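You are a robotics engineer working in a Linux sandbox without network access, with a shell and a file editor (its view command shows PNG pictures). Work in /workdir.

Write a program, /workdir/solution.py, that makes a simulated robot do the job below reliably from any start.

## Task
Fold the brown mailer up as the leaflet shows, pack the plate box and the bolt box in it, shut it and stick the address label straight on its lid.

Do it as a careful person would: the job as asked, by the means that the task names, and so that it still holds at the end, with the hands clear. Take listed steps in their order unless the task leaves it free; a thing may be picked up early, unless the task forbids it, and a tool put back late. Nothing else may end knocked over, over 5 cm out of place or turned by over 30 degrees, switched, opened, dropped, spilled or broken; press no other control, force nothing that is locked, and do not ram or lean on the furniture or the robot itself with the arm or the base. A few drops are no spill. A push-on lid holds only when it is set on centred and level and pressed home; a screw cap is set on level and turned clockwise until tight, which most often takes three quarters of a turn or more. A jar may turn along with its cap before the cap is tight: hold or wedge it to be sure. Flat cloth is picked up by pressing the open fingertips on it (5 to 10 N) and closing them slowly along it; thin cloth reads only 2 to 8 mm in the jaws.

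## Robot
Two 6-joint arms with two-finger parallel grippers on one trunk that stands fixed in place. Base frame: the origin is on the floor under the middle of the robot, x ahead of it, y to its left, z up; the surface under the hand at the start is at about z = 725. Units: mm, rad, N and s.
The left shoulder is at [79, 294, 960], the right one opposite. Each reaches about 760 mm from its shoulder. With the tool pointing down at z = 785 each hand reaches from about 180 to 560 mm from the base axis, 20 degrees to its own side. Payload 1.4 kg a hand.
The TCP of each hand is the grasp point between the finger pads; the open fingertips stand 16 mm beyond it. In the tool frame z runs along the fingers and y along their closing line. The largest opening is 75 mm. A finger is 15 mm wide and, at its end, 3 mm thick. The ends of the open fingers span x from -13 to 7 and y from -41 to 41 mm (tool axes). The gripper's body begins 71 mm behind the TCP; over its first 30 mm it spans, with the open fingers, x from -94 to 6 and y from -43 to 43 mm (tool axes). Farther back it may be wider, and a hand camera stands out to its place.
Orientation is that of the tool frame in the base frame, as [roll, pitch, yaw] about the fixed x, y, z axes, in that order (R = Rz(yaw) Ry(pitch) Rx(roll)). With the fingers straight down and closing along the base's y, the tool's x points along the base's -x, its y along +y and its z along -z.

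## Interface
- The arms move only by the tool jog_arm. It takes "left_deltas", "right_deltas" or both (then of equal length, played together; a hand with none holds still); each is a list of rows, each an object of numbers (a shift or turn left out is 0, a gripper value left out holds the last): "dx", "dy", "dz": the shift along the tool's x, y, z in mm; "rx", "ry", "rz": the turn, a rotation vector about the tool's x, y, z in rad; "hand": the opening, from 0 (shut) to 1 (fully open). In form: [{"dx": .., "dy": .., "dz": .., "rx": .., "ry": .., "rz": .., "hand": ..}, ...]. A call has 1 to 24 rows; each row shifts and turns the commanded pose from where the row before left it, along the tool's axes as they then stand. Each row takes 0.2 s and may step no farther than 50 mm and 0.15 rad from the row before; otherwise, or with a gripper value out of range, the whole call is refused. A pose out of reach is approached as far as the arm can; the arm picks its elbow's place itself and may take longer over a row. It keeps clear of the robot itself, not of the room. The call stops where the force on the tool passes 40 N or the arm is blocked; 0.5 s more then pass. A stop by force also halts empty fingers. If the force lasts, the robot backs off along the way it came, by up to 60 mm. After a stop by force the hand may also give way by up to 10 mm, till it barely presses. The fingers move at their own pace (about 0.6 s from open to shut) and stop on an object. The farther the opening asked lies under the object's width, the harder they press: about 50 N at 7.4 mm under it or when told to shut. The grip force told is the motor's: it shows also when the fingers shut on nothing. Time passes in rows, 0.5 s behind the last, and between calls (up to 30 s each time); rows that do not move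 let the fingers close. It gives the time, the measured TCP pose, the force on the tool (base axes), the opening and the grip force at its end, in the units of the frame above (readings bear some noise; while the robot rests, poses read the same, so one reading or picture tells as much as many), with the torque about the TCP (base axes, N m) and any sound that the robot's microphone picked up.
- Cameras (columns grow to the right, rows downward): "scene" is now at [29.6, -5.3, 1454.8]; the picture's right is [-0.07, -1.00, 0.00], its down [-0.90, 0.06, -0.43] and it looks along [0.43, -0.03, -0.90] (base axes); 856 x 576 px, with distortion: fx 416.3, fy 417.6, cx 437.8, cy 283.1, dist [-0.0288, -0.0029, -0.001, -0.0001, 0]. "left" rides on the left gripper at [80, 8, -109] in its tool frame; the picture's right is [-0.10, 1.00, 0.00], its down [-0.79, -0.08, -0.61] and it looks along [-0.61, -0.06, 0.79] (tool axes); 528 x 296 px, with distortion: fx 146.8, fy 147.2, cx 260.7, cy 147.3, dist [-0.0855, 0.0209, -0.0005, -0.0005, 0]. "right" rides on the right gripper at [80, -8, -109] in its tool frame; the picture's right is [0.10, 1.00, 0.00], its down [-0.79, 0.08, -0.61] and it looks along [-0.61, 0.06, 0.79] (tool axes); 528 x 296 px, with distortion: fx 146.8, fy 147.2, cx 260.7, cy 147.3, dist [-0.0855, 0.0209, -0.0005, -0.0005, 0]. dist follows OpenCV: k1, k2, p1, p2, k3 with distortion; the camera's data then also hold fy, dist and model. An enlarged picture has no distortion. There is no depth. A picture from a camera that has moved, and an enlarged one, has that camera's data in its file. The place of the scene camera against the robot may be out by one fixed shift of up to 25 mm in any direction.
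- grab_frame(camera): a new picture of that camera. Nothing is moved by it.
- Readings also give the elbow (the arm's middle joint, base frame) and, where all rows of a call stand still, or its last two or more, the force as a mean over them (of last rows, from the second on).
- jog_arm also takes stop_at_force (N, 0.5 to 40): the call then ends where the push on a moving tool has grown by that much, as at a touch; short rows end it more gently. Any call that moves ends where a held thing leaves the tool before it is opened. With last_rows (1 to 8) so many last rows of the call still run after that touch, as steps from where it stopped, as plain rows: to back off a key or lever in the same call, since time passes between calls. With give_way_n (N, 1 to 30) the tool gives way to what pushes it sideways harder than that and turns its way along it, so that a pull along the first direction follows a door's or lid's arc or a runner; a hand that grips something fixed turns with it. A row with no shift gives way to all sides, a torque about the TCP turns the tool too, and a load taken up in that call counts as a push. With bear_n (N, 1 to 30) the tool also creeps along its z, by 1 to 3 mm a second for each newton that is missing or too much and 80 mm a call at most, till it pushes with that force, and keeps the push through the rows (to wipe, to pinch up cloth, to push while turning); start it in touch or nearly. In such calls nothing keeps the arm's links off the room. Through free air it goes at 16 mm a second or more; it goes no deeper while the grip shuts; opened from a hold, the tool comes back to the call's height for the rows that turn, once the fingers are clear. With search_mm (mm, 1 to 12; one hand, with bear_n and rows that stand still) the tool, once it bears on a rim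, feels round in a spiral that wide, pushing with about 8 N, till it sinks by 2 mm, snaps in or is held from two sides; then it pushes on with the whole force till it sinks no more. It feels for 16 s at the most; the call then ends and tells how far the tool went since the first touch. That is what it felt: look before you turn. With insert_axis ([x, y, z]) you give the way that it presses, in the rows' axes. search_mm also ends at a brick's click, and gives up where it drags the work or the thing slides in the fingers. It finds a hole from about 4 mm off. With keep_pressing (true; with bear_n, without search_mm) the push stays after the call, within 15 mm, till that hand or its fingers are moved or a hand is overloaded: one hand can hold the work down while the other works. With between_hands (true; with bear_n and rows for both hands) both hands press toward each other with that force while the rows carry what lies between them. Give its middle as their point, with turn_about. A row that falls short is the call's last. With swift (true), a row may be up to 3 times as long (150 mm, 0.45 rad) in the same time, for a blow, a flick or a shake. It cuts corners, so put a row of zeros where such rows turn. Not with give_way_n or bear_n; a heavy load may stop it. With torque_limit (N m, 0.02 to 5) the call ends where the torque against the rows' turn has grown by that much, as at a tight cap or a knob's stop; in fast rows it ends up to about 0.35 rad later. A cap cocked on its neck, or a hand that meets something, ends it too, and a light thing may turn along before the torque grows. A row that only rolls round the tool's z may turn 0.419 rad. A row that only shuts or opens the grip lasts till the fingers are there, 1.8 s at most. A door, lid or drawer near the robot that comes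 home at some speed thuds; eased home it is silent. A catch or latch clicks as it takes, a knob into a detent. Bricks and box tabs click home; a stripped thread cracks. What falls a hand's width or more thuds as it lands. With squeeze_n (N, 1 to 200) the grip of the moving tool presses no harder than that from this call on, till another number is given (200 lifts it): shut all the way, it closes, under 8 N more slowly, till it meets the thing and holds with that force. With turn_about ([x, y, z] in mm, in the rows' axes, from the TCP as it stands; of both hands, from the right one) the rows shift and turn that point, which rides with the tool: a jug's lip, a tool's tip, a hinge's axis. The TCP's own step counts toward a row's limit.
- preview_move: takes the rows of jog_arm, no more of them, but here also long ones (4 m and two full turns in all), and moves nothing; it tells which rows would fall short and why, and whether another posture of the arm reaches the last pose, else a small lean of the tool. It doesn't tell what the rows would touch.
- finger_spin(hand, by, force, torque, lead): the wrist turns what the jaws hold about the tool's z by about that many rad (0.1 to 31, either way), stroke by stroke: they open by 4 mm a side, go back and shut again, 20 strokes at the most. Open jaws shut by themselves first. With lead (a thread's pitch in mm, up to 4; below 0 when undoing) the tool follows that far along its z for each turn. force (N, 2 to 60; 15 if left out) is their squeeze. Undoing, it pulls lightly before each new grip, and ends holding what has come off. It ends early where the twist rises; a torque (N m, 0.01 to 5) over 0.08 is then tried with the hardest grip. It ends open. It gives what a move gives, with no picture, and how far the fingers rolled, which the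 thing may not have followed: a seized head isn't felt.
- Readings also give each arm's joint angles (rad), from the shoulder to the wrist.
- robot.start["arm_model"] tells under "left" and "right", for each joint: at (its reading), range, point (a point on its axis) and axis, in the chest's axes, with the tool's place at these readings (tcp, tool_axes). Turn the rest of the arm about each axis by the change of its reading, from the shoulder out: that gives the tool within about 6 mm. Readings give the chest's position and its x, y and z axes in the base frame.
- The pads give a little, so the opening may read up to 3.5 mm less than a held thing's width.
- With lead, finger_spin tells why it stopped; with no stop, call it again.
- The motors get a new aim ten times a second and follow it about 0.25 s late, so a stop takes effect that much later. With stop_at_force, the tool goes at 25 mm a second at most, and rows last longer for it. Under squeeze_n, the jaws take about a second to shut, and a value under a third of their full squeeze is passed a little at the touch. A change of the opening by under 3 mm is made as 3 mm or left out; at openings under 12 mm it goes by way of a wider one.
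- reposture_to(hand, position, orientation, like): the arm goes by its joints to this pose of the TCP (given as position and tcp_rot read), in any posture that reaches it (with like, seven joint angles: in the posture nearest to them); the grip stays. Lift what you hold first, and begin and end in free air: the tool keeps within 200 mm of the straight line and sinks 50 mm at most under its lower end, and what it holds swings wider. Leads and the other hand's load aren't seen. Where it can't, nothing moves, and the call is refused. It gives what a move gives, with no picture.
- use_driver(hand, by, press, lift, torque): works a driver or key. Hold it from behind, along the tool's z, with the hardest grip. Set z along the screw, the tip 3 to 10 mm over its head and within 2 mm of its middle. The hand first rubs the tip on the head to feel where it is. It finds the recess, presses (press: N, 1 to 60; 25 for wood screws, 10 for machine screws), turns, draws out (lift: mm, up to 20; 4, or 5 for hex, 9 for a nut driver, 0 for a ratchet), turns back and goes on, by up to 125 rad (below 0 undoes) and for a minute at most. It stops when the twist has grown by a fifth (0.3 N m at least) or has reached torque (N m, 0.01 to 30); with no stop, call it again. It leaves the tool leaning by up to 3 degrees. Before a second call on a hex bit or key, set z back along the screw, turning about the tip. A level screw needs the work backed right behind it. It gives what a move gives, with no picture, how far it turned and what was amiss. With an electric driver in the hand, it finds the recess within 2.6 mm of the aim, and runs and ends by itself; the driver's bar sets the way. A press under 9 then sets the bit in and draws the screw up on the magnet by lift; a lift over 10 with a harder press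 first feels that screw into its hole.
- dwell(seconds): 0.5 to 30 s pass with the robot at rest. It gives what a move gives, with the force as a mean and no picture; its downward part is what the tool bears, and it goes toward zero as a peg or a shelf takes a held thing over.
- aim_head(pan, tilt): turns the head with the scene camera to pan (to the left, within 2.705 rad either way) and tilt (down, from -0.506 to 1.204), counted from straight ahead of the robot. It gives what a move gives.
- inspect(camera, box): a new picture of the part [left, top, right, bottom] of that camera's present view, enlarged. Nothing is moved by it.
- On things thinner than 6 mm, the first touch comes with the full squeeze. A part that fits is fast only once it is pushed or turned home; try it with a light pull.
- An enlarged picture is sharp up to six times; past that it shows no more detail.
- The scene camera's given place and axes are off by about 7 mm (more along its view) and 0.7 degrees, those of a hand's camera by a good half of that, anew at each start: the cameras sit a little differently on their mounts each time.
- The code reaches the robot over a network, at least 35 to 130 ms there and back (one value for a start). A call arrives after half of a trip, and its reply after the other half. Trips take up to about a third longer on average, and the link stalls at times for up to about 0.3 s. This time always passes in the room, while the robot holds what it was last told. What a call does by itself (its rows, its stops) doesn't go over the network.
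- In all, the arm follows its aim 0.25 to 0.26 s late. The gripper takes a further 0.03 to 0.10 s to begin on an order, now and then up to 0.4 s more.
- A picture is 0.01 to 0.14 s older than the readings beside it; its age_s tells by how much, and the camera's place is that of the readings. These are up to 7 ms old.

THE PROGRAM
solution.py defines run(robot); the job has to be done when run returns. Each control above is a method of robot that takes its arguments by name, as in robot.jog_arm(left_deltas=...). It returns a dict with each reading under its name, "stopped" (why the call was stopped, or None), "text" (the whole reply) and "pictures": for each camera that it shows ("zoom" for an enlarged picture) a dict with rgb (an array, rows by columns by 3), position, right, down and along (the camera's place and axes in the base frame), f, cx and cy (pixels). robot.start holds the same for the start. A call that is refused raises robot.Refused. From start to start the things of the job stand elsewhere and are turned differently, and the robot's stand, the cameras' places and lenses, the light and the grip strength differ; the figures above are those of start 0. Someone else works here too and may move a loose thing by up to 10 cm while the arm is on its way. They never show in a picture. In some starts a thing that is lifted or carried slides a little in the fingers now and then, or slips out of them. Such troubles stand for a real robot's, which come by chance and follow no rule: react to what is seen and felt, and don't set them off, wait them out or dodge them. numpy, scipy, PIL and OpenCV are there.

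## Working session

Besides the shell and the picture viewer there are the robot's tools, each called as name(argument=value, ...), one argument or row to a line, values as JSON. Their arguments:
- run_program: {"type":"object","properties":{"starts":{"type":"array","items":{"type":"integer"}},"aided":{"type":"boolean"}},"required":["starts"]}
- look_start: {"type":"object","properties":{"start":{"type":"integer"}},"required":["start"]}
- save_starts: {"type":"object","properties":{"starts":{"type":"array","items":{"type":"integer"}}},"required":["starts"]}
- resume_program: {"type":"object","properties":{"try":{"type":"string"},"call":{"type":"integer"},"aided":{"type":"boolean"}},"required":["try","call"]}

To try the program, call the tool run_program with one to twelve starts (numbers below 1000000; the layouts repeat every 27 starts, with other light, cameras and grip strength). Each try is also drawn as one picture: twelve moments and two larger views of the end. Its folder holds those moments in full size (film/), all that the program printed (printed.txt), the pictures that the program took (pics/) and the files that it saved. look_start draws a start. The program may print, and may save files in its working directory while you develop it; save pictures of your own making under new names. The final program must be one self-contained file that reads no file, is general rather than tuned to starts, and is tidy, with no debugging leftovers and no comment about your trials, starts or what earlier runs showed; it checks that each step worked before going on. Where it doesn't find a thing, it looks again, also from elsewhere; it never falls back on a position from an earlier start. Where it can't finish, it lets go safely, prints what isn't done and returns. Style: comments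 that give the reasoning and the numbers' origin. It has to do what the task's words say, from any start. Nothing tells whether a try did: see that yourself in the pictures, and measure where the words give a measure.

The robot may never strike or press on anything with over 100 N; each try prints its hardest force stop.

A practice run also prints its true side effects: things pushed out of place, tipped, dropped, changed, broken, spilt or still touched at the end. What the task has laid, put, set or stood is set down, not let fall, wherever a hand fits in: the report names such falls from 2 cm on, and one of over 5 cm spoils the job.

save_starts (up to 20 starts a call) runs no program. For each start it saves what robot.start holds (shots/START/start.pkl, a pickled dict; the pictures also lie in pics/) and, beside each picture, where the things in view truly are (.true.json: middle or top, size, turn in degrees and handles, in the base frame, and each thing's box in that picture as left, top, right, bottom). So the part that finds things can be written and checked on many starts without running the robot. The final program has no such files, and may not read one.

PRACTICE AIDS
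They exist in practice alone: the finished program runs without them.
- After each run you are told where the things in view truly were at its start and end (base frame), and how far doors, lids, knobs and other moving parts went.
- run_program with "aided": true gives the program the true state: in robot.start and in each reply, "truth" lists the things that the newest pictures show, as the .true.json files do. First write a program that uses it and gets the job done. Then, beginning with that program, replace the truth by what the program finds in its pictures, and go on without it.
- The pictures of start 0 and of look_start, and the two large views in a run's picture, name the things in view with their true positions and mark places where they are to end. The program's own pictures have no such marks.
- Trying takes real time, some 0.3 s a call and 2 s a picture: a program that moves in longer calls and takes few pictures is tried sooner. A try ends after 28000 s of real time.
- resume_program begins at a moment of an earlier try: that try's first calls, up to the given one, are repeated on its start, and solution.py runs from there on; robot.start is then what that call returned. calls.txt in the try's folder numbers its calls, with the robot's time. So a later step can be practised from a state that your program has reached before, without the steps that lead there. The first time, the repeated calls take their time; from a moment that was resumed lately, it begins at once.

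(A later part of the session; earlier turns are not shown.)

```bash
cd /workdir && cat src/a_base.py src/b_mailer.py src/c_rig.py
```

```text
import re

import cv2
import numpy as np
from scipy.spatial import cKDTree
from scipy.spatial.transform import Rotation

UP = np.array([0.0, 0.0, 1.0])
HANDS = ("left", "right")
OTHER = {"left": "right", "right": "left"}
# The sign of the mailer's x on each hand's side (x runs to the robot's right, y to the lid).
SIDE = {"left": -1, "right": 1}


class GiveUp(Exception):
    """The job cannot go on; the text says what is not done."""


class Blocked(Exception):
    """A move ended before its last row."""


# ---------------------------------------------------------------- geometry

def vec(*v):
    return np.array(v, float)


def unit(v):
    return v / np.linalg.norm(v, axis=-1, keepdims=True)


def turn(rotvec):
    return cv2.Rodrigues(np.asarray(rotvec, float))[0]


def rotvec(R):
    return Rotation.from_matrix(R).as_rotvec()


def sin(deg):
    return np.sin(np.radians(deg))


def cos(deg):
    return np.cos(np.radians(deg))


def wrap(deg):
    return (deg + 180) % 360 - 180


def yawed(deg):
    return turn(UP * np.radians(deg))


def axes(z, x):
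    """The tool attitude with its fingers along z and its camera side as near to x as can be."""
    z = unit(np.asarray(z, float))
    x = unit(x - z * (x @ z))
    return np.column_stack([x, np.cross(z, x), z])


def pointing(azimuth, tilt, camera):
    """Fingers `tilt` degrees off straight down towards `azimuth`, the camera on the side `camera`."""
    return axes(vec(cos(azimuth) * sin(tilt), sin(azimuth) * sin(tilt), -cos(tilt)),
                vec(cos(camera), sin(camera), 0))


class Frame:
    """A place on the table: an origin and a turn about the vertical."""

    def __init__(self, origin, yaw):
        self.origin, self.yaw, self.R = np.asarray(origin, float), float(yaw), yawed(yaw)

    def __call__(self, *p):
        return self.origin + np.asarray(p[0] if len(p) == 1 else p, float) @ self.R.T

    def local(self, p):
        return (np.asarray(p, float) - self.origin) @ self.R


# ---------------------------------------------------------------- the arms

# The middle of the shut fingertips in the tool frame (task sheet: 16 mm beyond the TCP).
TIP = vec(1, 0, 16)
OPEN = 75.0


def fingertip(R, towards, opening=OPEN):
    """The tool point at the tip of that finger which lies towards the given direction. The tip is
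    12 mm wide, so a leaning finger stands on its lower corner."""
    return TIP + vec(-6 * np.clip(R[2, 0] / 0.15, -1, 1), np.sign(R[:, 1] @ towards) * (opening / 2 + 1), 0)


def leading(R, push):
    """The point of the shut fingertips (12 by 5 mm) that comes first in the direction `push`."""
    return TIP + np.clip(unit(push) @ R / 0.3, -1, 1) * (6, 2.5, 0)


def _attitudes(step=13):
    tilts = np.arange(0, 80, step)
    ways = [(a, t) for t in tilts for a in np.linspace(0, 360, int(360 * sin(t) / step) + 1, endpoint=False)]
    return np.array([pointing(a, t, a) @ yawed(roll) for a, t in ways for roll in range(0, 360, 20)])


# All attitudes with the fingers pointing below the level, and what it costs to swing from one to another.
ATTITUDES = _attitudes()
SWING = np.degrees(np.arccos(np.clip((np.inner(*[ATTITUDES.reshape(-1, 9).astype(np.float32)] * 2) - 1) / 2, -1, 1)))
SWING_COST = np.where(SWING < 25, 0.02 * SWING ** 2, np.inf)


class Aim:
    """A waypoint: tool point `at` on `point` with attitude R, exerting `force` there."""

    def __init__(self, point, R, opening=None, force=None, at=TIP):
        self.point, self.R, self.opening, self.at = np.asarray(point, float), R, opening, at
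        self.force = None if force is None else np.asarray(force, float)

    @property
    def tcp(self):
        return self.point - self.R @ self.at

    def moved(self, shift, opening=None, force=None):
        return Aim(self.point + shift, self.R, self.opening if opening is None else opening, force, self.at)

    def placed(self, frame):
        """The same waypoint, given in `frame`, in base coordinates."""
        force = None if self.force is None else frame.R @ self.force
        return Aim(frame(self.point), frame.R @ self.R, self.opening, force, self.at)


class Arm:
    """Kinematics of one arm, with its link lengths taken from robot.start["arm_model"]."""

    JOINTS = [0, 1, 3, 4, 5, 6]       # the third of the seven readings is no joint and stays 0
    # N m per rad: the torque read over how far each joint stays behind its command.
    # The links bend by another 6 % of that, which only the hand's camera shows.
    STIFFNESS = vec(80, 80, 80, 10, 10, 10) / 1.06

    # What the calibration may find, as standard deviations: offsets of the six joints (degrees), a shift
    # of the whole arm (mm), and the hand camera's shift (mm) and turn (degrees) on its mount.
    SLACK = vec(1, 1, 1, 4, 4, 4, 10, 10, 10, 3, 3, 3, 0.4, 0.4, 0.4)

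    def __init__(self, model, chest):
        self.errors = np.zeros(len(self.SLACK))
        pick = lambda key: np.array(model[key], float)[self.JOINTS]
        self.rest, self.range = pick("at"), pick("range")
        self.points, self.axes = pick("point") + chest, unit(pick("axis"))
        self.tcp = np.array(model["tcp"]) + chest
        u, _, v = np.linalg.svd(np.array(model["tool_axes"]).T)
        self.R = u @ v
        # With all joints at zero the arm stands upright, which lays its lengths bare.
        p, R, pts, axs = self.chain(np.zeros(6))
        self.sign = -np.sign(axs[0, 2])
        self.foot, self.shoulder = pts[0], pts[1]
        self.upper = np.linalg.norm(pts[2] - pts[1])
        fore = pts[3] - pts[2]
        self.fore, self.crank = np.linalg.norm(fore), np.arctan2(fore[0], fore[2])
        wrist = vec(pts[5, 0], pts[4, 1], pts[4, 2])
        self.neck, self.wrist = np.linalg.norm(wrist - pts[3]), R.T @ (wrist - p)

    def chain(self, q):
        R, t, pts, axs = np.eye(3), np.zeros(3), [], []
        for point, axis, angle in zip(self.points, self.axes, q - self.rest):
            pts.append(R @ point + t)
            axs.append(R @ axis)
            Q = turn(axis * angle)
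            t, R = R @ (point - Q @ point) + t, R @ Q
        return R @ self.tcp + t, R @ self.R, np.array(pts), np.array(axs)

    def solve(self, p, R, true=True):
        """Joint readings for true (or read) TCP poses of any leading shape, their least distance from a
        limit (negative if out of reach), and the places of shoulder, elbow, wrist pitch joint and wrist."""
        dot = lambda a, b: (a * b).sum(-1)
        offsets, shift = np.radians(self.errors[:6]) * true, self.errors[6:9] * true
        wrist = p - shift + R @ self.wrist
        azimuth = np.arctan2(wrist[..., 1] - self.foot[1], wrist[..., 0] - self.foot[0])
        out = np.stack([np.cos(azimuth), np.sin(azimuth), 0 * azimuth], -1)
        across = np.cross(UP, out)
        z, x = R[..., 2], R[..., 0]
        pitch = np.arctan2(dot(z, out), z[..., 2]) % (2 * np.pi)
        neck = np.sin(pitch)[..., None] * out + np.cos(pitch)[..., None] * UP
        joint = wrist - self.neck * neck
        shoulder = vec(*self.foot[:2], self.shoulder[2]) + (self.shoulder[0] - self.foot[0]) * out
        r, h = dot(joint - shoulder, out), (joint - shoulder)[..., 2]
        bend = (r * r + h * h - self.upper ** 2 - self.fore ** 2) / (2 * self.upper * self.fore)
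        gamma = np.arccos(np.clip(bend, -1, 1))
        q2 = np.arctan2(r, h) - np.arctan2(self.fore * np.sin(gamma), self.upper + self.fore * np.cos(gamma))
        q3 = gamma - self.crank
        x0 = np.cos(pitch)[..., None] * out - np.sin(pitch)[..., None] * UP
        q = np.stack([-self.sign * azimuth, q2, q3, pitch - q2 - q3,
                      np.arccos(np.clip(-self.sign * dot(z, across), -1, 1)),
                      -self.sign * np.arctan2(dot(np.cross(x0, x), z), dot(x0, x))], -1) - offsets
        margin = np.minimum(q - self.range[:, 0], self.range[:, 1] - q).min(-1)
        # A nearly stretched elbow counts as a limit too: there the arm cannot push along itself.
        margin = np.minimum(margin, 3 * (0.94 - bend))
        elbow = shoulder + self.upper * (np.sin(q2)[..., None] * out + np.cos(q2)[..., None] * UP)
        return q, margin, np.stack([shoulder, elbow, joint, wrist], -2) + shift

    def place(self, q, errors=None):
        """The true pose at these joint readings."""
        errors = self.errors if errors is None else errors
        p, R = self.chain(q + np.radians(errors[:6]))[:2]
        return p + errors[6:9], R

    def true(self, p, R, errors=None):
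        """The true pose for a pose as it is read."""
        q = self.solve(p, R, False)[0]
        (p0, R0), (p1, R1) = self.chain(q)[:2], self.place(q, errors)
        return p + p1 - p0, R1 @ R0.T @ R

    def command(self, aim):
        """The pose to command so that the soft joints, once bent, give the aim's pose and force."""
        q = self.solve(aim.tcp, aim.R)[0]
        p0, R0 = self.place(q)
        if aim.force is not None:
            pts, axs = self.chain(q + np.radians(self.errors[:6]))[2:]
            q = q + np.cross(axs, aim.point - self.errors[6:9] - pts) @ aim.force / 1000 / self.STIFFNESS
        p1, R1 = self.chain(q)[:2]
        return aim.tcp + p1 - p0, R1 @ R0.T @ aim.R


def hand_balls(opening):
    """Balls (x, y, z, radius; tool frame) that fill fingers, slide, motor and camera."""
    finger = [(1, 1, 13, 3), (-4, 3, 0, 6), (-2, 4, -15, 7), (-20, 4, -12, 6), (-2, 7, -32, 9),
              (-22, 7, -32, 9), (-42, 6, -32, 8)]
    balls = [(x, s * (opening / 2 + y), z, r) for x, y, z, r in finger for s in (-1, 1)]
    balls += [(x, s * (opening / 2 + 10), -58, 13) for x in (-6, -32, -58, -85) for s in (-1, 1)]
    balls += [(x, y, -86, 20) for x in (-12, -44, -76) for y in (-26, 0, 26)]
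    balls += [(-44, 0, -120, 34), (-44, 0, -166, 40), (10, 0, -127, 9), (35, 0, -127, 9),
              (60, 0, -127, 9), (86, 0, -126, 22)]
    return np.array(balls, float)


def arm_balls(arm, p, R, opening):
    """Centres (leading shape of p, ball, 3) and radii of the balls that fill a whole arm."""
    hand = hand_balls(opening)
    joints = arm.solve(p, R)[2]
    t = np.linspace(0.2, 1, 5)[:, None]
    links = [joints[..., i, None, :] * (1 - t) + joints[..., i + 1, None, :] * t for i in (0, 1)]
    shoulder, elbow, joint, wrist = np.moveaxis(joints, -2, 0)
    motor = wrist + 65 * unit(np.cross(wrist - joint, np.cross(elbow - shoulder, joint - elbow)))
    centres = p[..., None, :] + hand[:, :3] @ np.swapaxes(R, -1, -2)
    return np.concatenate([centres, motor[..., None, :]] + links, -2), np.r_[hand[:, 3], 35, np.full(10, 42.0)]


def gap(a, b):
    """The least distance between two sets of balls."""
    distance = np.linalg.norm(a[0][..., :, None, :] - b[0][..., None, :, :], axis=-1)
    return (distance - a[1][:, None] - b[1]).min((-1, -2))


# ---------------------------------------------------------------- the mailer

CARD = 3.0


def _blank():
    """The die-cut blank, measured off a rectified picture (mm; x along the box, y to the lid).
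    name: (parent, a point of its crease, the way it lies from there, outline)."""
    both = lambda half: half + [(-x, y) for x, y in half[::-1]]
    notch = [(11, -124), (8, -117), (3, -113.5)]
    panels = {
        "base": (None, None, None, both([(108, -62), (108, 62)])),
        "front": ("base", (0, -62), (0, -1), both([(105.5, -62), (105.5, -124)] + notch)),
        "back": ("base", (0, 62), (0, 1), both([(105, 62), (105, 124.6)])),
        "lid": ("back", (0, 124.6), (0, 1), both([(97, 124.6), (97, 243)])),
        "tuck": ("lid", (0, 243), (0, 1), both([(92.5, 243), (92.5, 282), (90, 291), (83, 298), (73, 301)])),
    }
    ear = [(105, 64), (159, 64), (163, 68), (163, 106), (138, 120), (105, 121.5)]
    wing = [(97, 128), (108, 130), (120, 138), (134, 153), (151, 177), (151, 220), (97, 238)]
    for hand, s in SIDE.items():
        flap = lambda parent, x, outline: (parent, (s * x, 0), (s, 0), [(s * a, b) for a, b in outline])
        panels.update({
            f"{hand} front ear": flap("front", 105, [(x, -y) for x, y in ear]),
            f"{hand} back ear": flap("back", 105, ear),
            f"{hand} wing": flap("lid", 96.5, wing),
            f"{hand} outer": flap("base", 108, [(108, -63), (171, -63), (171, 63), (108, 63)]),
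            f"{hand} top": flap(f"{hand} outer", 171, [(171, -59), (177.4, -59), (177.4, 59), (171, 59)]),
            f"{hand} inner": flap(f"{hand} top", 177.4, [(177.4, -59), (240, -56), (240, 56), (177.4, 59)]),
        })
    return panels


PANELS = _blank()


class Hinge:
    """A crease through `point`; its flap lies along `flat` at 0 degrees and along `raised` at 90."""

    def __init__(self, point, flat, raised=UP):
        self.point, self.flat, self.raised = np.asarray(point, float), np.asarray(flat, float), raised

    def along(self, angle):
        return self.flat * cos(angle) + self.raised * sin(angle)

    def normal(self, angle):
        return self.along(angle + 90)

    def at(self, angle, radius, behind=0.0):
        """A point `radius` out on the flap and `behind` it on the side that pushes it on."""
        return self.point + radius * self.along(angle) - behind * self.normal(angle)

    def astride(self, angle, side, lean):
        """The attitude of fingers that point down both faces of the flap at `angle`. They lean by `lean`
        towards `side`, a way along the crease; the camera is on the other side."""
        return axes(side * sin(lean) - self.along(angle) * cos(lean), -side)


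def panel_poses(angles):
    """For each panel the (R, t) that takes points of the flat blank to their folded places."""
    poses = {}
    for name, (parent, point, way, _) in PANELS.items():
        if parent is None:
            poses[name] = np.eye(3), vec(0, 0, CARD / 2)
            continue
        R, t = poses[parent]
        Q, pivot = turn(vec(way[1], -way[0], 0) * np.radians(angles.get(name, 0.0))), vec(*point, 0)
        poses[name] = R @ Q, t + R @ (pivot - Q @ pivot)
    return poses


def crease(name, angles, x=0.0, y=0.0):
    """The named panel's crease as it now stands (mailer frame), taken at blank position x or y."""
    parent, point, way, _ = PANELS[name]
    R, t = panel_poses(angles)[parent]
    return Hinge(R @ vec(point[0] or x, point[1] or y, 0) + t, R @ vec(*way, 0), R @ UP)


def outside(angles, panel, x, y, behind=0.0):
    """Where the blank's point x, y lies on the panel's outer face (or `behind` it), and the inward normal."""
    R, t = panel_poses(angles)[panel]
    return R @ vec(x, y, -CARD / 2 - behind) + t, R @ UP


def _samples(outline, pitch=8):
    outline = np.array(outline, np.float32)
    low, high = outline.min(0), outline.max(0)
    grid = [(x, y) for x in np.arange(low[0], high[0], pitch) for y in np.arange(low[1], high[1], pitch)]
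    points = [p for p in grid if cv2.pointPolygonTest(outline, (float(p[0]), float(p[1])), True) > 3]
    for a, b in zip(outline, np.roll(outline, -1, 0)):
        points += list(np.linspace(a, b, int(np.linalg.norm(b - a) / pitch) + 1, endpoint=False))
    return np.c_[np.array(points), np.zeros(len(points))]


SAMPLES = {name: _samples(panel[3]) for name, panel in PANELS.items()}


def card_points(angles, names=PANELS):
    """Points all over the folded card (mailer frame)."""
    poses = panel_poses(angles)
    return np.vstack([SAMPLES[name] @ poses[name][0].T + poses[name][1] for name in names])


# ---------------------------------------------------------------- moving the hands

class Rig:
    """Both arms. The robot takes relative rows only, so the commanded poses are kept here."""

    def __init__(self, robot):
        self.robot, self.reading = robot, robot.start
        chest = np.array(robot.start["chest position"], float)
        self.arms = {h: Arm(robot.start["arm_model"][h], chest) for h in HANDS}
        self.commanded = {h: self.read(h) for h in HANDS}
        self.mounts = {h: (robot.start["pictures"][h]["position"] - self.read(h)[0]) @ self.read(h)[1] for h in HANDS}
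        self.aims = {h: self.here(h) for h in HANDS}

    def read(self, hand):
        return (np.array(self.reading[hand + "_position"], float),
                Rotation.from_euler("xyz", self.reading[hand + "_tcp_rot"]).as_matrix())

    def pose(self, hand):
        return self.arms[hand].true(*self.read(hand))

    def camera_error(self, hand, read, errors=None):
        """The rigid motion (R, t) from where the hand's camera is said to be to where it is."""
        arm = self.arms[hand]
        errors = arm.errors if errors is None else errors
        p, R = arm.true(*read, errors)
        Q = R @ turn(np.radians(errors[12:])) @ read[1].T
        return Q, p + R @ (self.mounts[hand] + errors[9:12]) - Q @ (read[0] + read[1] @ self.mounts[hand])

    def tip(self, hand, at=TIP):
        p, R = self.pose(hand)
        return p + R @ at

    def here(self, hand, at=TIP):
        return Aim(self.tip(hand, at), self.pose(hand)[1], at=at)

    def force(self, hand):
        """The force on the tool."""
        return np.array(self.reading[hand + "_ft_force"], float)

    def opening(self, hand):
        return self.reading[hand + "_gripper_width"]

    def jog(self, **arguments):
        self.reading = self.robot.jog_arm(**arguments)

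    def rows(self, goals, step, swing):
        """Cuts the way through `goals` ({hand: (position, attitude, opening)}) into rows.
        Each comes with the commanded poses that it leads to."""
        now, rows = dict(self.commanded), []
        for goal in goals:
            start = dict(now)
            turns = {h: rotvec(start[h][1].T @ goal[h][1]) for h in goal}
            count = int(np.ceil(max(1, *(max(np.linalg.norm(goal[h][0] - start[h][0]) / step,
                                             np.linalg.norm(turns[h]) / swing) - 1e-6 for h in goal))))
            for share in np.arange(1, count + 1) / count:
                row = {}
                for h, (end, _, opening) in goal.items():
                    p, R = start[h][0] + (end - start[h][0]) * share, start[h][1] @ turn(turns[h] * share)
                    delta = np.r_[now[h][1].T @ (p - now[h][0]), rotvec(now[h][1].T @ R)]
                    row[h] = dict(zip(("dx", "dy", "dz", "rx", "ry", "rz"), map(float, delta)))
                    if opening is not None:
                        row[h]["hand"] = float(np.clip(opening / OPEN, 0, 1))
                    now[h] = p, R
                rows.append((row, dict(now)))
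        return rows

    def go(self, paths, step=30.0, swing=0.13, **options):
        """Plays {hand: aim or list of aims} together, `step` mm and `swing` rad a row at the most."""
        paths = {h: path if isinstance(path, list) else [path] for h, path in paths.items()}
        aims = [{h: path[min(i, len(path) - 1)] for h, path in paths.items()} for i in range(max(map(len, paths.values())))]
        rows = self.rows([{h: (*self.arms[h].command(a), a.opening) for h, a in both.items()} for both in aims], step, swing)
        while rows:
            self.jog(**{h + "_deltas": [row[h] for row, _ in rows[:24]] for h in rows[0][0]}, **options)
            stopped = self.reading["stopped"]
            if not stopped and "out of reach" not in self.reading["text"]:
                self.commanded, rows = rows[:24][-1][1], rows[24:]
                continue
            # A stop puts the commands of both hands where the hands are.
            for h in HANDS if stopped else paths:
                self.commanded[h] = self.read(h)
            if not stopped or "held thing left" not in stopped:
                self.aims.update({h: self.here(h) for h in (HANDS if stopped else paths)})
                raise Blocked(stopped or "a pose is out of reach")
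            # Card that springs out from between the fingers is no reason to stop.
            rest = rows[int(re.search(r"row (\d+)", stopped)[1]) - 1:]
            rows = self.rows([{h: (*poses[h], OPEN * row[h]["hand"] if "hand" in row.get(h, ()) else None) for h in HANDS}
                              for row, poses in rest], step, swing)
        self.aims.update(aims[-1])

    def wait(self, seconds):
        self.reading = self.robot.dwell(seconds=seconds)

    def touch(self, hand, aim):
        """Lowers the tool point from where it is onto the surface at `aim`; gives the height read there."""
        self.go({hand: [aim.moved(12 * UP), aim.moved(-2 * UP), aim.moved(-4 * UP, force=-3 * UP)]}, step=7)
        return self.tip(hand, aim.at)[2]

    def press(self, hand, aim, force):
        """Stands the hand on `aim` with a downward force. The arm is stiff that way, so the full force is
        fed forward from the pose read in a light touch, not from the pose aimed at."""
        self.go({hand: [aim.moved(6 * UP), aim, aim.moved(0, force=-9 * UP)]}, step=8)
        self.go({hand: self.here(hand, aim.at).moved(0, aim.opening, -force * UP)}, step=6)

    def balls(self, hand, aim=None, opening=None):
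        aim = aim or self.aims[hand]
        return arm_balls(self.arms[hand], aim.tcp, aim.R, self.opening(hand) if opening is None else opening)

    def margin(self, hand, p, R):
        """How far poses are from the arm's limits (rad). The robot refuses poses with any part of the
        hand within 170 mm of the trunk's middle plane; 100 mm from there count as one radian."""
        balls = hand_balls(OPEN)
        ahead = (p[..., None, 0] + R[..., 0, :] @ balls[:, :3].T - balls[:, 3]).min(-1)
        return np.minimum(self.arms[hand].solve(p, R)[1], (ahead - 160) / 100)

    def glide(self, hand, start, end):
        """Waypoints from one aim to another with all joints turning evenly, which keeps off their limits."""
        arm = self.arms[hand]
        a, b = arm.solve(start.tcp, start.R)[0], arm.solve(end.tcp, end.R)[0]
        poses = [arm.place(q) for q in np.linspace(a, b, int(np.abs(b - a).max() / 0.1) + 2)[1:-1]]
        return [Aim(p + R @ TIP, R, end.opening) for p, R in poses] + [end]
```

```bash
cd /workdir && cat src/d_see.py src/m_job.py
```

```text
# ---------------------------------------------------------------- pictures

class View:
    """A picture with its camera. `balls` are the parts of the robot that may hide things in it."""

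    def __init__(self, picture, balls, error=(np.eye(3), np.zeros(3))):
        rgb = cv2.GaussianBlur(picture["rgb"].astype(np.float32), (0, 0), 0.7)
        total = rgb.sum(-1) + 30
        # Card differs from table and robot by its warm hue, in shadows too; its faces differ by light.
        self.rgb, self.warm, self.light = rgb, (rgb[..., 0] - rgb[..., 2]) / total, np.log(total)
        self.size = vec(rgb.shape[1], rgb.shape[0])
        u, _, v = np.linalg.svd(np.column_stack([picture[k] for k in ("right", "down", "along")]))
        self.told = np.array(picture["position"], float), u @ v
        self.eye, self.R, self.balls = error[0] @ self.told[0] + error[1], error[0] @ self.told[1], balls
        self.focal, self.centre = vec(picture["f"], picture.get("fy", picture["f"])), vec(picture["cx"], picture["cy"])
        self.dist = np.array(picture.get("dist", np.zeros(5)), float)

    def project(self, points):
        p = (points - self.eye) @ self.R
        x, y = np.moveaxis(p[..., :2] / np.maximum(p[..., 2:], 1e-3), -1, 0)
        k1, k2, p1, p2, k3 = self.dist
        r2 = x * x + y * y
        g = 1 + np.minimum(r2, 6) * (k1 + np.minimum(r2, 6) * k2)
        bent = np.stack([x * g + 2 * p1 * x * y + p2 * (r2 + 2 * x * x), y * g + p1 * (r2 + 2 * y * y) + 2 * p2 * x * y], -1)
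        return np.clip(self.centre + self.focal * bent, -9999, 9999)

    def rays(self, pixels):
        seen = (np.asarray(pixels, float).reshape(-1, 1, 2) - self.centre) / self.focal
        flat = cv2.undistortPointsIter(seen, np.eye(3), self.dist, None, None, (3, 30, 1e-6)).reshape(-1, 2)
        return unit(np.c_[flat, np.ones(len(flat))] @ self.R.T)

    def on_level(self, pixels, z):
        rays = self.rays(pixels)
        return self.eye + rays * ((z - self.eye[2]) / rays[:, 2:])

    def sample(self, image, pixels):
        """The image's values at pixels of shape (rows, columns, 2)."""
        return cv2.remap(image, pixels.astype(np.float32), None, cv2.INTER_LINEAR, borderMode=cv2.BORDER_REPLICATE)

    def shows(self, points, margin=4):
        """Which points lie in the picture, with no part of the robot before them."""
        pixels, sight = self.project(points), points - self.eye
        inside = ((pixels > 4) & (pixels < self.size - 5)).all(-1) & (sight @ self.R[:, 2] > 15)
        centres, radii = self.balls[0] - self.eye, self.balls[1] + margin
        far = np.linalg.norm(centres, axis=1) > radii + 12      # the camera's own housing hides nothing
        centres, radii, length = centres[far], radii[far], np.linalg.norm(sight, axis=-1)[:, None]
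        along = np.clip(sight @ centres.T / length, 0, length)
        squared = (centres ** 2).sum(1) - 2 * along * (sight @ centres.T / length) + along ** 2
        return inside & (squared > radii ** 2).all(1)

    def move(self, shift, rotation):
        self.eye, self.R = self.eye + shift, turn(rotation) @ self.R

    def error(self):
        """The rigid motion from where the camera was said to be to where it is now taken to be."""
        Q = self.R @ self.told[1].T
        return Q, self.eye - Q @ self.told[0]

    def gradient(self, points, normals):
        """How the points' pictures move along the picture's `normals` per mm in space."""
        steps = self.project(points[:, None] + 0.1 * np.eye(3)) - self.project(points)[:, None]
        return (steps * normals[:, None]).sum(-1) / 0.1

    def profiles(self, image, pixels, normals, reach):
        """The image's slope across edges, from `reach` pixels inside to as many outside."""
        across = np.arange(-reach - 1, reach + 2)[:, None] * normals[:, None]
        along = normals[:, None, ::-1] * (1, -1)
        values = sum(self.sample(image, pixels[:, None] + across + k * along) for k in (-1.5, 0, 1.5)) / 3
        return values[:, 2:] - values[:, :-2]


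def peaks(strength, reach):
    """The place (pixels from the middle) and height of the best peak in each row, near ones preferred."""
    offsets = np.arange(-reach, reach + 1)
    top = np.zeros_like(strength)
    top[:, 1:-1] = strength[:, 1:-1] * (strength[:, 1:-1] >= np.maximum(strength[:, :-2], strength[:, 2:]))
    best = np.clip((np.minimum(top, 4) * np.exp(-0.7 * (offsets / reach) ** 2)).argmax(1), 1, 2 * reach - 1)
    a, b, c = (strength[np.arange(len(best)), best + k] for k in (-1, 0, 1))
    return offsets[best] + np.clip(0.5 * (c - a) / np.maximum(2 * b - a - c, 1e-6), -1, 1), top[np.arange(len(best)), best]


# ---------------------------------------------------------------- seeing the mailer

NAMES = list(PANELS)
CREASES = NAMES[1:]


def _outlines(pitch=5):
    """Points along every panel's outline: panel, place, outward direction; and the panels as a map."""
    rows, chart = [], np.zeros((len(NAMES), 900, 1000), np.uint8)
    for i, name in enumerate(NAMES):
        outline = np.array(PANELS[name][3], float)
        cv2.fillPoly(chart[i], [np.round((outline + (250, 135)) * 2).astype(np.int32)], 1)
        sense = np.sign(cv2.contourArea(outline.astype(np.float32), True))
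        for a, b in zip(outline, np.roll(outline, -1, 0)):
            count = int(np.linalg.norm(b - a) / pitch) + 1
            out = sense * unit(b - a)[::-1] * (1, -1)
            rows += [(i, *(a + (b - a) * (k + 0.5) / count), 0, *out, 0) for k in range(count)]
    rows = np.array(rows)
    return rows[:, 0].astype(int), rows[:, 1:4], rows[:, 4:], chart


RIM_PANEL, RIM_POINT, RIM_OUT, CHART = _outlines()
# CARRIES[i, j]: turning crease j moves panel i.
CARRIES = np.zeros((len(NAMES), len(NAMES)), bool)
for _i, _name in enumerate(NAMES[1:], 1):
    CARRIES[_i] = CARRIES[NAMES.index(PANELS[_name][0])] | (np.arange(len(NAMES)) == _i)


class Card:
    """The mailer in a given place and shape, as a camera would see it."""

    def __init__(self, frame, angles):
        poses = panel_poses(angles)
        self.frame, self.angles = frame, angles
        self.R = np.array([frame.R @ poses[name][0] for name in NAMES])
        self.t = np.array([frame(poses[name][1]) for name in NAMES])

    def cast(self, eye, rays):
        """Distances along the rays to every panel (inf for a miss), as rays by panels."""
        origin = np.einsum("pji,pj->pi", self.R, eye - self.t)
        way = np.einsum("pji,nj->npi", self.R, rays)
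        distance = -origin[:, 2] / (way[..., 2] + 1e-12)
        cell = np.clip((origin[:, :2] + way[..., :2] * distance[..., None] + (250, 135)) * 2 + 0.5, 0, (999, 899)).astype(int)
        hit = CHART[np.arange(len(NAMES)), cell[..., 1], cell[..., 0]] * (distance > 0)
        return np.where(hit, distance, np.inf)

    def rim(self, view):
        """The outline points that show as edges: their numbers, places, pixels and outward normals
        in the picture, and whether other card lies behind them."""
        R = self.R[RIM_PANEL]
        points = np.einsum("nij,nj->ni", R, RIM_POINT) + self.t[RIM_PANEL]
        out, face = np.einsum("nij,nj->ni", R, RIM_OUT), R[..., 2]
        rays = unit(points - view.eye)
        aside = unit(np.cross(rays, np.cross(face, out)) + 1e-9)
        aside *= np.sign((aside * out).sum(1, keepdims=True))
        # Of the card's two faces, the one that reaches farther out makes the outline.
        points = points + CARD / 2 * np.sign((aside * face).sum(1, keepdims=True)) * face
        length = np.linalg.norm(points - view.eye, axis=1)
        keep = np.flatnonzero(view.shows(points) & (np.abs((rays * face).sum(1)) > 0.08))
        points, aside, length, panel = points[keep], aside[keep], length[keep], RIM_PANEL[keep]
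        inside = self.cast(view.eye, unit(points - 2.5 * aside - view.eye))
        inside[np.arange(len(keep)), panel] = np.inf
        outside = self.cast(view.eye, unit(points + 3 * aside - view.eye))
        behind, depth = outside.argmin(1), outside.min(1)
        flush = (np.abs(depth - length) < 12) & (np.abs((self.R[behind, :, 2] * face[keep]).sum(1)) > 0.9)
        good = (inside.min(1) > length - 5) & (depth > length - 8) & ~flush & ((behind != panel) | np.isinf(depth))
        keep, points, aside = keep[good], points[good], aside[good]
        pixels = view.project(points)
        along = unit(view.project(points + np.cross(face, out)[keep]) - pixels + 1e-9)
        normals = along[:, ::-1] * (1, -1)
        normals *= np.sign(((view.project(points + aside) - pixels) * normals).sum(1, keepdims=True))
        return keep, points, pixels, normals, np.isfinite(depth[good])

    def edges(self, view, reach):
        """The rim, and for each of its points how edge-like the picture is along its normal (1: just so)."""
        keep, points, pixels, normals, on_card = self.rim(view)
        if not len(keep):
            return keep, points, normals, np.zeros((0, 2 * reach + 1))
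        # Across a card's edge the hue falls by about 0.08 within two pixels, the light changes by 10 % or more.
        hue = -view.profiles(view.warm, pixels, normals, reach) / 0.025
        light = np.abs(view.profiles(view.light, pixels, normals, reach)) / 0.05
        return keep, points, normals, np.where(on_card[:, None], np.minimum(light, 2 + 0.1 * light), hue)

    def motion(self, keep, points):
        """How the points move with x, y, yaw and each crease angle (mm per mm or degree)."""
        axis = np.array([self.R[i] @ vec(PANELS[n][2][1], -PANELS[n][2][0], 0) for i, n in enumerate(CREASES, 1)])
        pivot = np.array([self.R[i] @ vec(*PANELS[n][1], 0) + self.t[i] for i, n in enumerate(CREASES, 1)])
        folds = np.cross(axis, points[:, None] - pivot) * CARRIES[RIM_PANEL[keep], 1:, None]
        spin = np.cross(UP, points - self.frame.origin)[:, None]
        return np.concatenate([np.tile(np.eye(3)[:2], (len(keep), 1, 1)), np.radians(spin), np.radians(folds)], 1)


def fit_card(views, card, slack, reaches=(16, 12, 8, 5, 4, 3, 3)):
    """Fits place and shape of the card, and the cameras' poses, to the edges in the views.
    `slack` gives how uncertain each is: "place" and "camera" as (mm, degrees), creases in degrees.
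    Returns the card, the share of its outline that was found, and the remaining covariance."""
    mm, deg = slack.get("place", (0, 0))
    prior = [mm, mm, deg] + [slack.get(name, 0) for name in CREASES]
    own = len(prior)
    prior = np.array(prior + list(np.repeat(slack.get("camera", (0, 0)), 3)) * len(views), float) + 1e-4
    moved = np.zeros(len(prior))
    for reach in reaches:
        rows, errors, found = [], [], []
        for i, view in enumerate(views):
            keep, points, normals, strength = card.edges(view, reach)
            offset, height = peaks(strength, reach)
            slope = view.gradient(points, normals)
            row = np.zeros((len(keep), len(prior)))
            row[:, :own] = (card.motion(keep, points) * slope[:, None]).sum(-1)
            row[:, own + 6 * i:own + 6 * i + 6] = np.c_[-slope, np.radians(np.cross(slope, points - view.eye))]
            # The outline is known to about 1 mm, and its picture to half a pixel.
            noise = np.hypot(0.5, np.linalg.norm(slope, axis=1))
            rows.append((row / noise[:, None])[height > 1])
            errors.append((offset / noise)[height > 1])
            found.append((height > 1) & (np.abs(offset) < 1.5 * noise))
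        rows, errors, step = np.vstack(rows), np.concatenate(errors), np.zeros(len(prior))
        for scale in np.linspace(max(reach / 2, 1), max(reach / 6, 0.8), 4):
            # Neighbouring points err together, so four of them count as one.
            weight = 0.25 / (1 + ((errors - rows @ step) / scale) ** 2) ** 2
            normal = (rows.T * weight) @ rows + np.diag(prior ** -2.0)
            step = np.linalg.solve(normal, (rows.T * weight) @ errors - moved / prior ** 2)
        moved += step
        frame = Frame(card.frame.origin + vec(*step[:2], 0), card.frame.yaw + step[2])
        card = Card(frame, {n: card.angles.get(n, 0.0) + d for n, d in zip(CREASES, step[3:])})
        for view, part in zip(views, step[own:].reshape(-1, 6)):
            view.move(part[:3], np.radians(part[3:]))
    found = np.concatenate(found)
    return card, found.sum() / (len(found) + 10), np.linalg.inv(normal)


class Map:
    """A view redrawn as if from straight above, for things at height z; rows run along x, columns along y."""

    LOW, HIGH = vec(140, -700), vec(900, 800)

    def __init__(self, view, z, cell):
        self.cell, self.z = cell, z
        x, y = np.meshgrid(*[np.arange(a, b, cell) for a, b in zip(self.LOW, self.HIGH)], indexing="ij")
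        self.points = np.stack([x, y, 0 * x + z], -1)
        pixels = view.project(self.points)
        self.rgb, self.warm = view.sample(view.rgb, pixels), view.sample(view.warm, pixels)
        self.seen = view.shows(self.points.reshape(-1, 3)).reshape(x.shape)
        # Most of what lies before the robot is bare table, which gives the camera's colour cast.
        middle = self.seen & (x > 320) & (x < 680) & (np.abs(y) < 550)
        self.table_warm = np.percentile(self.warm[middle], 35)
        self.table_rgb = np.median(self.rgb[middle & (np.abs(self.warm - self.table_warm) < 0.02)], 0)


def locate_card(view, angles, z):
    """Searches the whole table for the card in the given shape, by its brown outline."""
    chart = Map(view, z + CARD, 4)
    warm = chart.warm - chart.table_warm
    brown = (np.clip(warm / 0.03 - 2, -1, 1) * chart.seen * (warm < 0.25)).astype(np.float32)
    best, half = (-np.inf,), 100
    for yaw in range(-180, 180, 4):
        points = Frame(vec(400, 0, z), yaw)(card_points(angles))
        shadow = view.on_level(view.project(points), z + CARD)[:, :2] - (400, 0)
        mask = np.zeros((2 * half + 1,) * 2, np.uint8)
        mask[tuple(np.clip(np.round(shadow / chart.cell).astype(int) + half, 0, 2 * half).T)] = 1
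        mask = cv2.morphologyEx(mask, cv2.MORPH_CLOSE, np.ones((6, 6)))
        kernel = 2.0 * mask - cv2.dilate(mask, np.ones((13, 13)))
        score = cv2.filter2D(brown, -1, kernel.astype(np.float32), borderType=cv2.BORDER_CONSTANT) / np.abs(kernel).sum()
        cell = np.unravel_index(score.argmax(), score.shape)
        if score[cell] > best[0]:
            best = score[cell], Frame(chart.points[cell] - CARD * UP, yaw)
    return best


class Calibration:
    """Finds the errors of both arms' readings from hand pictures of the flat blank. The blank's own place
    is part of the answer, so that hands and scene camera end up in one frame."""

    def __init__(self, rig, frame):
        self.rig, self.first, self.shots = rig, frame, []
        self.slack = np.r_[Arm.SLACK, Arm.SLACK, 15, 15, 1]
        self.found = np.zeros(len(self.slack))

    def frame(self, found=None):
        x, y, yaw = (self.found if found is None else found)[-3:]
        return Frame(self.first.origin + vec(x, y, 0), self.first.yaw + yaw)

    def errors(self, hand, found):
< truncated lines 266-285 >
...t.origin[2] - CARD) / 0.5)
        return self.add(miss)

    def add(self, miss):
        """Takes in a function that gives a measurement's misses in standard deviations."""
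        here = miss(self.found)
        self.shots.append((miss, np.array([miss(self.found + 0.01 * d) - here for d in np.diag(self.slack)]).T / 0.01))
        slopes = np.vstack([slope for _, slope in self.shots])
        for scale in (50, 10, 6, 6):
            misses = [miss(self.found) for miss, _ in self.shots]
            weight = np.concatenate([0 * m + 1 / (1 + m @ m / scale ** 2) for m in misses])
            step = np.linalg.solve((slopes.T * weight) @ slopes + np.eye(len(self.slack)),
                                   (slopes.T * weight) @ np.concatenate(misses) + self.found / self.slack)
            self.found = self.found - step * self.slack
        for hand in HANDS:
            self.rig.arms[hand].errors = self.errors(hand, self.found)
        return np.array([np.linalg.norm(m) for m in misses])


# ---------------------------------------------------------------- the job

BASE = (-100, 100, -58, 58)
STANCE = 62.0


def stack(aims):
    return np.array([a.tcp for a in aims]), np.array([a.R for a in aims])


class Job:
    def __init__(self, robot):
        self.robot, self.rig = robot, Rig(robot)
        self.table = 725.0
        self.mailer, self.angles = None, {}
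        self.things = {}
        self.holding = None
        self.scene, self.scene_error = robot.start["pictures"]["scene"], (np.eye(3), np.zeros(3))

    # ------------------------------------------------------------ looking

    def view(self, camera, points=None):
        """A new picture; with `points` an enlarged one of the part that shows them."""
        rig = self.rig
        error = self.scene_error if camera == "scene" else rig.camera_error(camera, rig.read(camera))
        balls = [rig.balls(h, rig.here(h)) for h in HANDS]
        balls = np.vstack([b[0] for b in balls]), np.concatenate([b[1] for b in balls])
        if points is None:
            picture = self.robot.grab_frame(camera=camera)["pictures"][camera]
            self.scene = picture if camera == "scene" else self.scene
        else:
            whole = View(self.scene, balls, error)
            pixels = whole.project(points)
            low, high = np.maximum(pixels.min(0) - 20, 0), np.minimum(pixels.max(0) + 20, whole.size - 1)
            picture = self.robot.inspect(camera=camera, box=[int(v) for v in (*low, *high)])["pictures"]["zoom"]
        return View(picture, balls, error)

    def find_blank(self):
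        view = self.view("scene")
        frame = locate_card(view, {}, self.table)[1]
        card, share, _ = fit_card([view], Card(frame, {}), {"place": (15, 4), "camera": (3, 0.3)}, (8, 6, 4, 3, 3))
        self.mailer = card.frame
        return share

    def look(self, place=(6, 2), cameras=("scene",), **creases):
        """Measures the mailer anew. The arguments say how far its place and creases may have changed."""
        region = self.mailer(np.vstack([card_points(self.angles), card_points({}, ["base"]) * 1.5]))
        views = [self.view(camera, region if camera == "scene" else None) for camera in cameras]
        slack = {"place": place, "camera": (0.7, 0.1), **{n: creases.get(n.replace(" ", "_"), 1.5) for n in CREASES}}
        card, share, covariance = fit_card(views, Card(self.mailer, self.angles), slack, (40, 30, 20, 12, 8, 5, 4, 4))
        self.note(f"look share {share:.2f} moved {self.mailer.local(card.frame.origin)[:2]} {card.frame.yaw - self.mailer.yaw:.1f}",
                  *[f"{n}={a:.0f}~{s:.1f}" for (n, a), s in zip(card.angles.items(), np.sqrt(np.diag(covariance))[3:]) if abs(a) > 3])
        self.mailer, self.angles = card.frame, card.angles
        self.shown(views, card)
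        return share

    def shown(self, views, card):
        pass

    def viewpoints(self, hand, count):
        """Poses over the blank whose pictures show much of its outline, with the wrist as varied as can be."""
        random, tree, outline = np.random.default_rng(1), self.obstacles(), self.mailer(card_points({}))
        options = []
        while len(options) < 150:
            R = pointing(random.uniform(-180, 180), random.uniform(0, 55), random.uniform(-180, 180))
            aim = Aim(self.mailer(random.uniform(-200, 200), random.uniform(-130, 250), random.uniform(60, 140)), R, 0)
            # The hand's camera sits 80 mm out and 109 mm back, and looks 38 degrees across the fingers.
            sight = unit(outline - aim.tcp - R @ vec(80, 0, -109)) @ R
            shown = (np.abs(sight @ vec(0.79, 0, 0.61)) < 0.85 * (sight @ vec(-0.61, 0, 0.79))) & (sight[:, 0] > -0.85)
            if shown.mean() > 0.55 and self.reach(hand, [aim]) > 0.2 and self.clearance(hand, [aim], tree)[0] > 50:
                options.append(aim)
        joints = self.rig.arms[hand].solve(*stack(options))[0]
        chosen = [int(np.argmax([a.point[2] - 200 * a.R[2, 2] for a in options]))]
        while len(chosen) < count:
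            chosen.append(np.linalg.norm(joints[:, None] - joints[chosen], axis=2).min(1).argmax())
        return [options[chosen[0]]] + [options[i] for i in sorted(chosen[1:], key=lambda i: joints[i, 5])]

    def calibrate(self):
        calibration = Calibration(self.rig, self.mailer)
        for hand in HANDS:
            for aim in self.viewpoints(hand, 8):
                self.travel(hand, aim)
                self.rig.wait(0.5)
                view = self.view(hand)
                _, share, covariance = fit_card([view], Card(self.mailer, {}), {"camera": (15, 5)}, (25, 25, 16, 12, 8, 5, 4, 3, 3))
                if share > 0.65:
                    misses = calibration.add_view(hand, view, covariance[-6:, -6:])
                    self.mailer = calibration.frame()
            # Pictures leave some doubt how far the camera is behind the fingertips; a touch settles it.
            options = [Aim(p, pointing(0, 0, 180), 0) for p in self.mailer(card_points({}, ("base", "front", "back", "lid")))
                       if abs(self.mailer.local(p)[0]) < 80 and -100 < self.mailer.local(p)[1] < 220]
            spot = max(options, key=lambda a: self.reach(hand, [a])).moved(CARD / 2 * UP)
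            self.travel(hand, spot.moved(25 * UP))
            self.rig.touch(hand, spot)
            misses = calibration.add_touch(hand)
            self.mailer = calibration.frame()
            self.let_go(hand)
            self.travel(hand, self.home(hand))
        view = self.view("scene", self.mailer(card_points({})))
        share = fit_card([view], Card(self.mailer, {}), {"camera": (15, 1)}, (40, 30, 16, 12, 8, 5, 4, 3, 3))[1]
        self.scene_error = view.error()
        self.note(f"calibrated {calibration.found * 10} misses {misses * 10} scene {share:.2f} {view.eye - view.told[0]}")

    # ------------------------------------------------------------ getting about

    def obstacles(self, card=True):
        clouds = list(self.things.values()) + ([self.mailer(card_points(self.angles))] if card else [])
        return cKDTree(np.vstack(clouds))

    def clearance(self, hand, aims, tree, other=None):
        """For each aim the arm's least distance from things, table, robot and other arm."""
        opening = self.rig.opening(hand) if aims[-1].opening is None else aims[-1].opening
        centres, radii = balls = arm_balls(self.rig.arms[hand], *stack(aims), opening)
        free = np.minimum(tree.query(centres)[0] - 3, centres[..., 2] - self.table) - radii
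        return np.minimum(free.min(-1), gap(balls, other or self.rig.balls(OTHER[hand])) - 15)

    def reach(self, hand, aims):
        return self.rig.margin(hand, *stack(aims)).min()

    def room(self, hand, aims, names):
        """How much room (mm) aims in the mailer's frame leave to things and to the named panels.
        The distance from the arm's limits counts too, with 100 mm for a radian."""
        arm, aims = self.rig.arms[hand], [a.placed(self.mailer) for a in aims]
        tree = cKDTree(np.vstack([self.mailer(card_points(self.angles, names)), *self.things.values()]))
        commands = map(np.array, zip(*[arm.command(a) for a in aims]))
        balls = [arm_balls(arm, a.tcp, a.R, a.opening) for a in aims]
        free = min((tree.query(centres)[0] - radii).min() for centres, radii in balls)
        return min(free, 100 * self.reach(hand, aims), 100 * self.rig.margin(hand, *commands).min())

    def home(self, hand, height=230):
        s = -SIDE[hand]
        return Aim(vec(300, s * 400, self.table + height), pointing(0, 10, 180), self.rig.aims[hand].opening)

    def travel(self, hand, goal):
        """Takes a hand that is clear of everything to `goal`, round whatever is in the way."""
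        rig, tree = self.rig, self.obstacles()
        start = rig.aims[hand]
        start = Aim(start.point, start.R, goal.opening, at=start.at)
        need = min(20, self.clearance(hand, [start, goal], tree).min() - 1)
        random, best = np.random.default_rng(0), None
        for attempt in range(120):
            vias = []
            if attempt in (1, 2):
                vias = [start.moved(50 * attempt * UP), goal.moved(50 * attempt * UP)]
            elif attempt > 2:
                vias = [a.moved(random.uniform(0, 100) * UP - random.uniform(0, 80) * a.R[:, 2]) for a in (start, goal)]
                if attempt % 2:
                    vias.insert(1, self.home(hand).moved(random.normal(0, 50, 3), goal.opening))
            stops = [start] + vias + [goal]
            if vias and self.reach(hand, vias) < min(0.03, self.reach(hand, [start, goal]) - 0.01):
                continue
            path = [a for one, two in zip(stops, stops[1:]) for a in rig.glide(hand, one, two)]
            if self.reach(hand, path) < min(0, self.reach(hand, [start, goal])):
                continue
            free = self.clearance(hand, path, tree).min()
            if best is None or free > best[0]:
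                best = free, path
            if free >= need:
                break
        self.note(f"travel {hand} attempt {attempt} free {best[0]:.0f} need {need:.0f}")
        rig.go({hand: best[1]}, step=45, swing=0.145)

    def note(self, *text):
        pass

    # ------------------------------------------------------------ holding the card down

    def holder(self, hand, panel, cost, work=(), shapes=(), frames=()):
        """The best way for `hand` to stand with both fingertips on the rectangle `panel` (mailer frame). It
        keeps clear of the other hand's aims `work` and of the card as it is and in all `shapes`, and stays
        within reach if the mailer goes to `frames`. `cost` rates a spot in mm."""
        rig, (x0, x1, y0, y1) = self.rig, panel
        options = []
        for tilt in (0, 12, 24, 36):
            for azimuth in range(0, 360, 30):
                for camera in (azimuth, azimuth + 180) if tilt else (azimuth,):
                    R = pointing(azimuth, tilt, camera)
                    dx, dy = np.abs(R[:2, 1]) * STANCE / 2 + 8
                    if x1 - x0 > 2 * dx and y1 - y0 > 2 * dy:
                        options += [Aim((x, y, CARD), R, STANCE) for x in np.arange(x0 + dx, x1 - dx, 18)
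                                    for y in np.linspace(y0 + dy, y1 - dy, 5)]
        price = np.array([0.1 * cost(*a.point[:2]) + 0.35 * np.degrees(np.arccos(-a.R[2, 2])) for a in options])
        tcp, R = stack(options)
        margin = np.min([rig.margin(hand, f(tcp), f.R @ R) for f in (self.mailer, *frames)], 0)
        other, work = rig.arms[OTHER[hand]], [a.placed(self.mailer) for a in work] + [rig.aims[OTHER[hand]]]
        poses = [pose for a in work for pose in ((a.tcp, a.R), other.true(*other.command(a)))]
        balls = arm_balls(other, *map(np.array, zip(*poses)), max(a.opening or 0 for a in work))
        worker = cKDTree(balls[0].reshape(-1, 3)), np.tile(balls[1], len(poses))
        cards = np.vstack([card_points(shape) for shape in (self.angles, *shapes)])
        tree = cKDTree(np.vstack([self.mailer(cards[cards[:, 2] > 10]), *self.things.values()]))
        best = -1e9, None
        for i in sorted(np.flatnonzero(margin > 0.15), key=lambda i: price[i]):
            if 20 - price[i] < best[0]:
                break
            aim = options[i].placed(self.mailer)
            centres, radii = rig.balls(hand, aim, STANCE)
            pressed = rig.arms[hand].command(aim.moved(0, force=-26 * UP))
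            if rig.margin(hand, *pressed) < 0.08:
                continue
            distance, nearest = worker[0].query([centres, arm_balls(rig.arms[hand], *pressed, STANCE)[0]], 12)
            apart = (distance - worker[1][nearest]).min((0, 2)) - 15
            free = (np.minimum(apart, tree.query(centres)[0]) - radii).min()
            score = min(free, 20) + 5 * min(free - 7, 0) - price[i]
            if score > best[0]:
                best = score, options[i], free
        self.note(f"holder {hand} free {best[2]:.0f} at {best[1].point} z {best[1].R[:, 2] * 10} x {best[1].R[:, 0] * 10}")
        return best[1]

    def hold(self, hand, stand, force=26):
        aim = stand.placed(self.mailer)
        self.travel(hand, aim.moved(25 * UP))
        self.rig.press(hand, aim, force)
        self.holding = hand

    def let_go(self, hand, rise=30):
        aim, self.holding = self.rig.aims[hand], None
        self.rig.go({hand: [aim.moved(0), aim.moved(rise * UP)]}, step=15)

    def slide(self, hand, goal, panel=BASE, force=13):
        """Drags the mailer to the frame `goal` by two fingertips."""
        shift, spin = goal.origin - self.mailer.origin, wrap(goal.yaw - self.mailer.yaw)
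        frames = [Frame(self.mailer.origin + shift * t, self.mailer.yaw + spin * t) for t in np.linspace(0, 1, 7)]
        stand = self.holder(hand, panel, lambda x, y: np.hypot(x, y - 30), frames=frames)
        self.hold(hand, stand, force)
        # The card's friction on the table, about 0.35, bends the wrist back unless it is fed forward.
        aims = [stand.placed(frame) for frame in frames]
        self.rig.go({hand: [b.moved(0, force=force * (0.45 * unit(b.point - a.point + 1e-3 * UP) - UP))
                            for a, b in zip(aims, aims[1:])]}, step=10, swing=0.06)
        self.rig.go({hand: aims[-1].moved(0, force=-force * UP)})
        self.mailer = goal
        self.let_go(hand)

    # ------------------------------------------------------------ folding

    def play(self, hand, aims, **options):
        """Plays aims given in the mailer's frame. A hand that holds the card down leans against their push."""
        paths = {hand: [a.placed(self.mailer) for a in aims]}
        if self.holding == OTHER[hand]:
            stand = self.rig.aims[self.holding]
            paths[self.holding] = [stand.moved(0, force=stand.force * UP - (0 if a.force is None else 0.7 * a.force * (1 - UP)))
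                                   for a in paths[hand]]
        self.rig.go(paths, **options)
```

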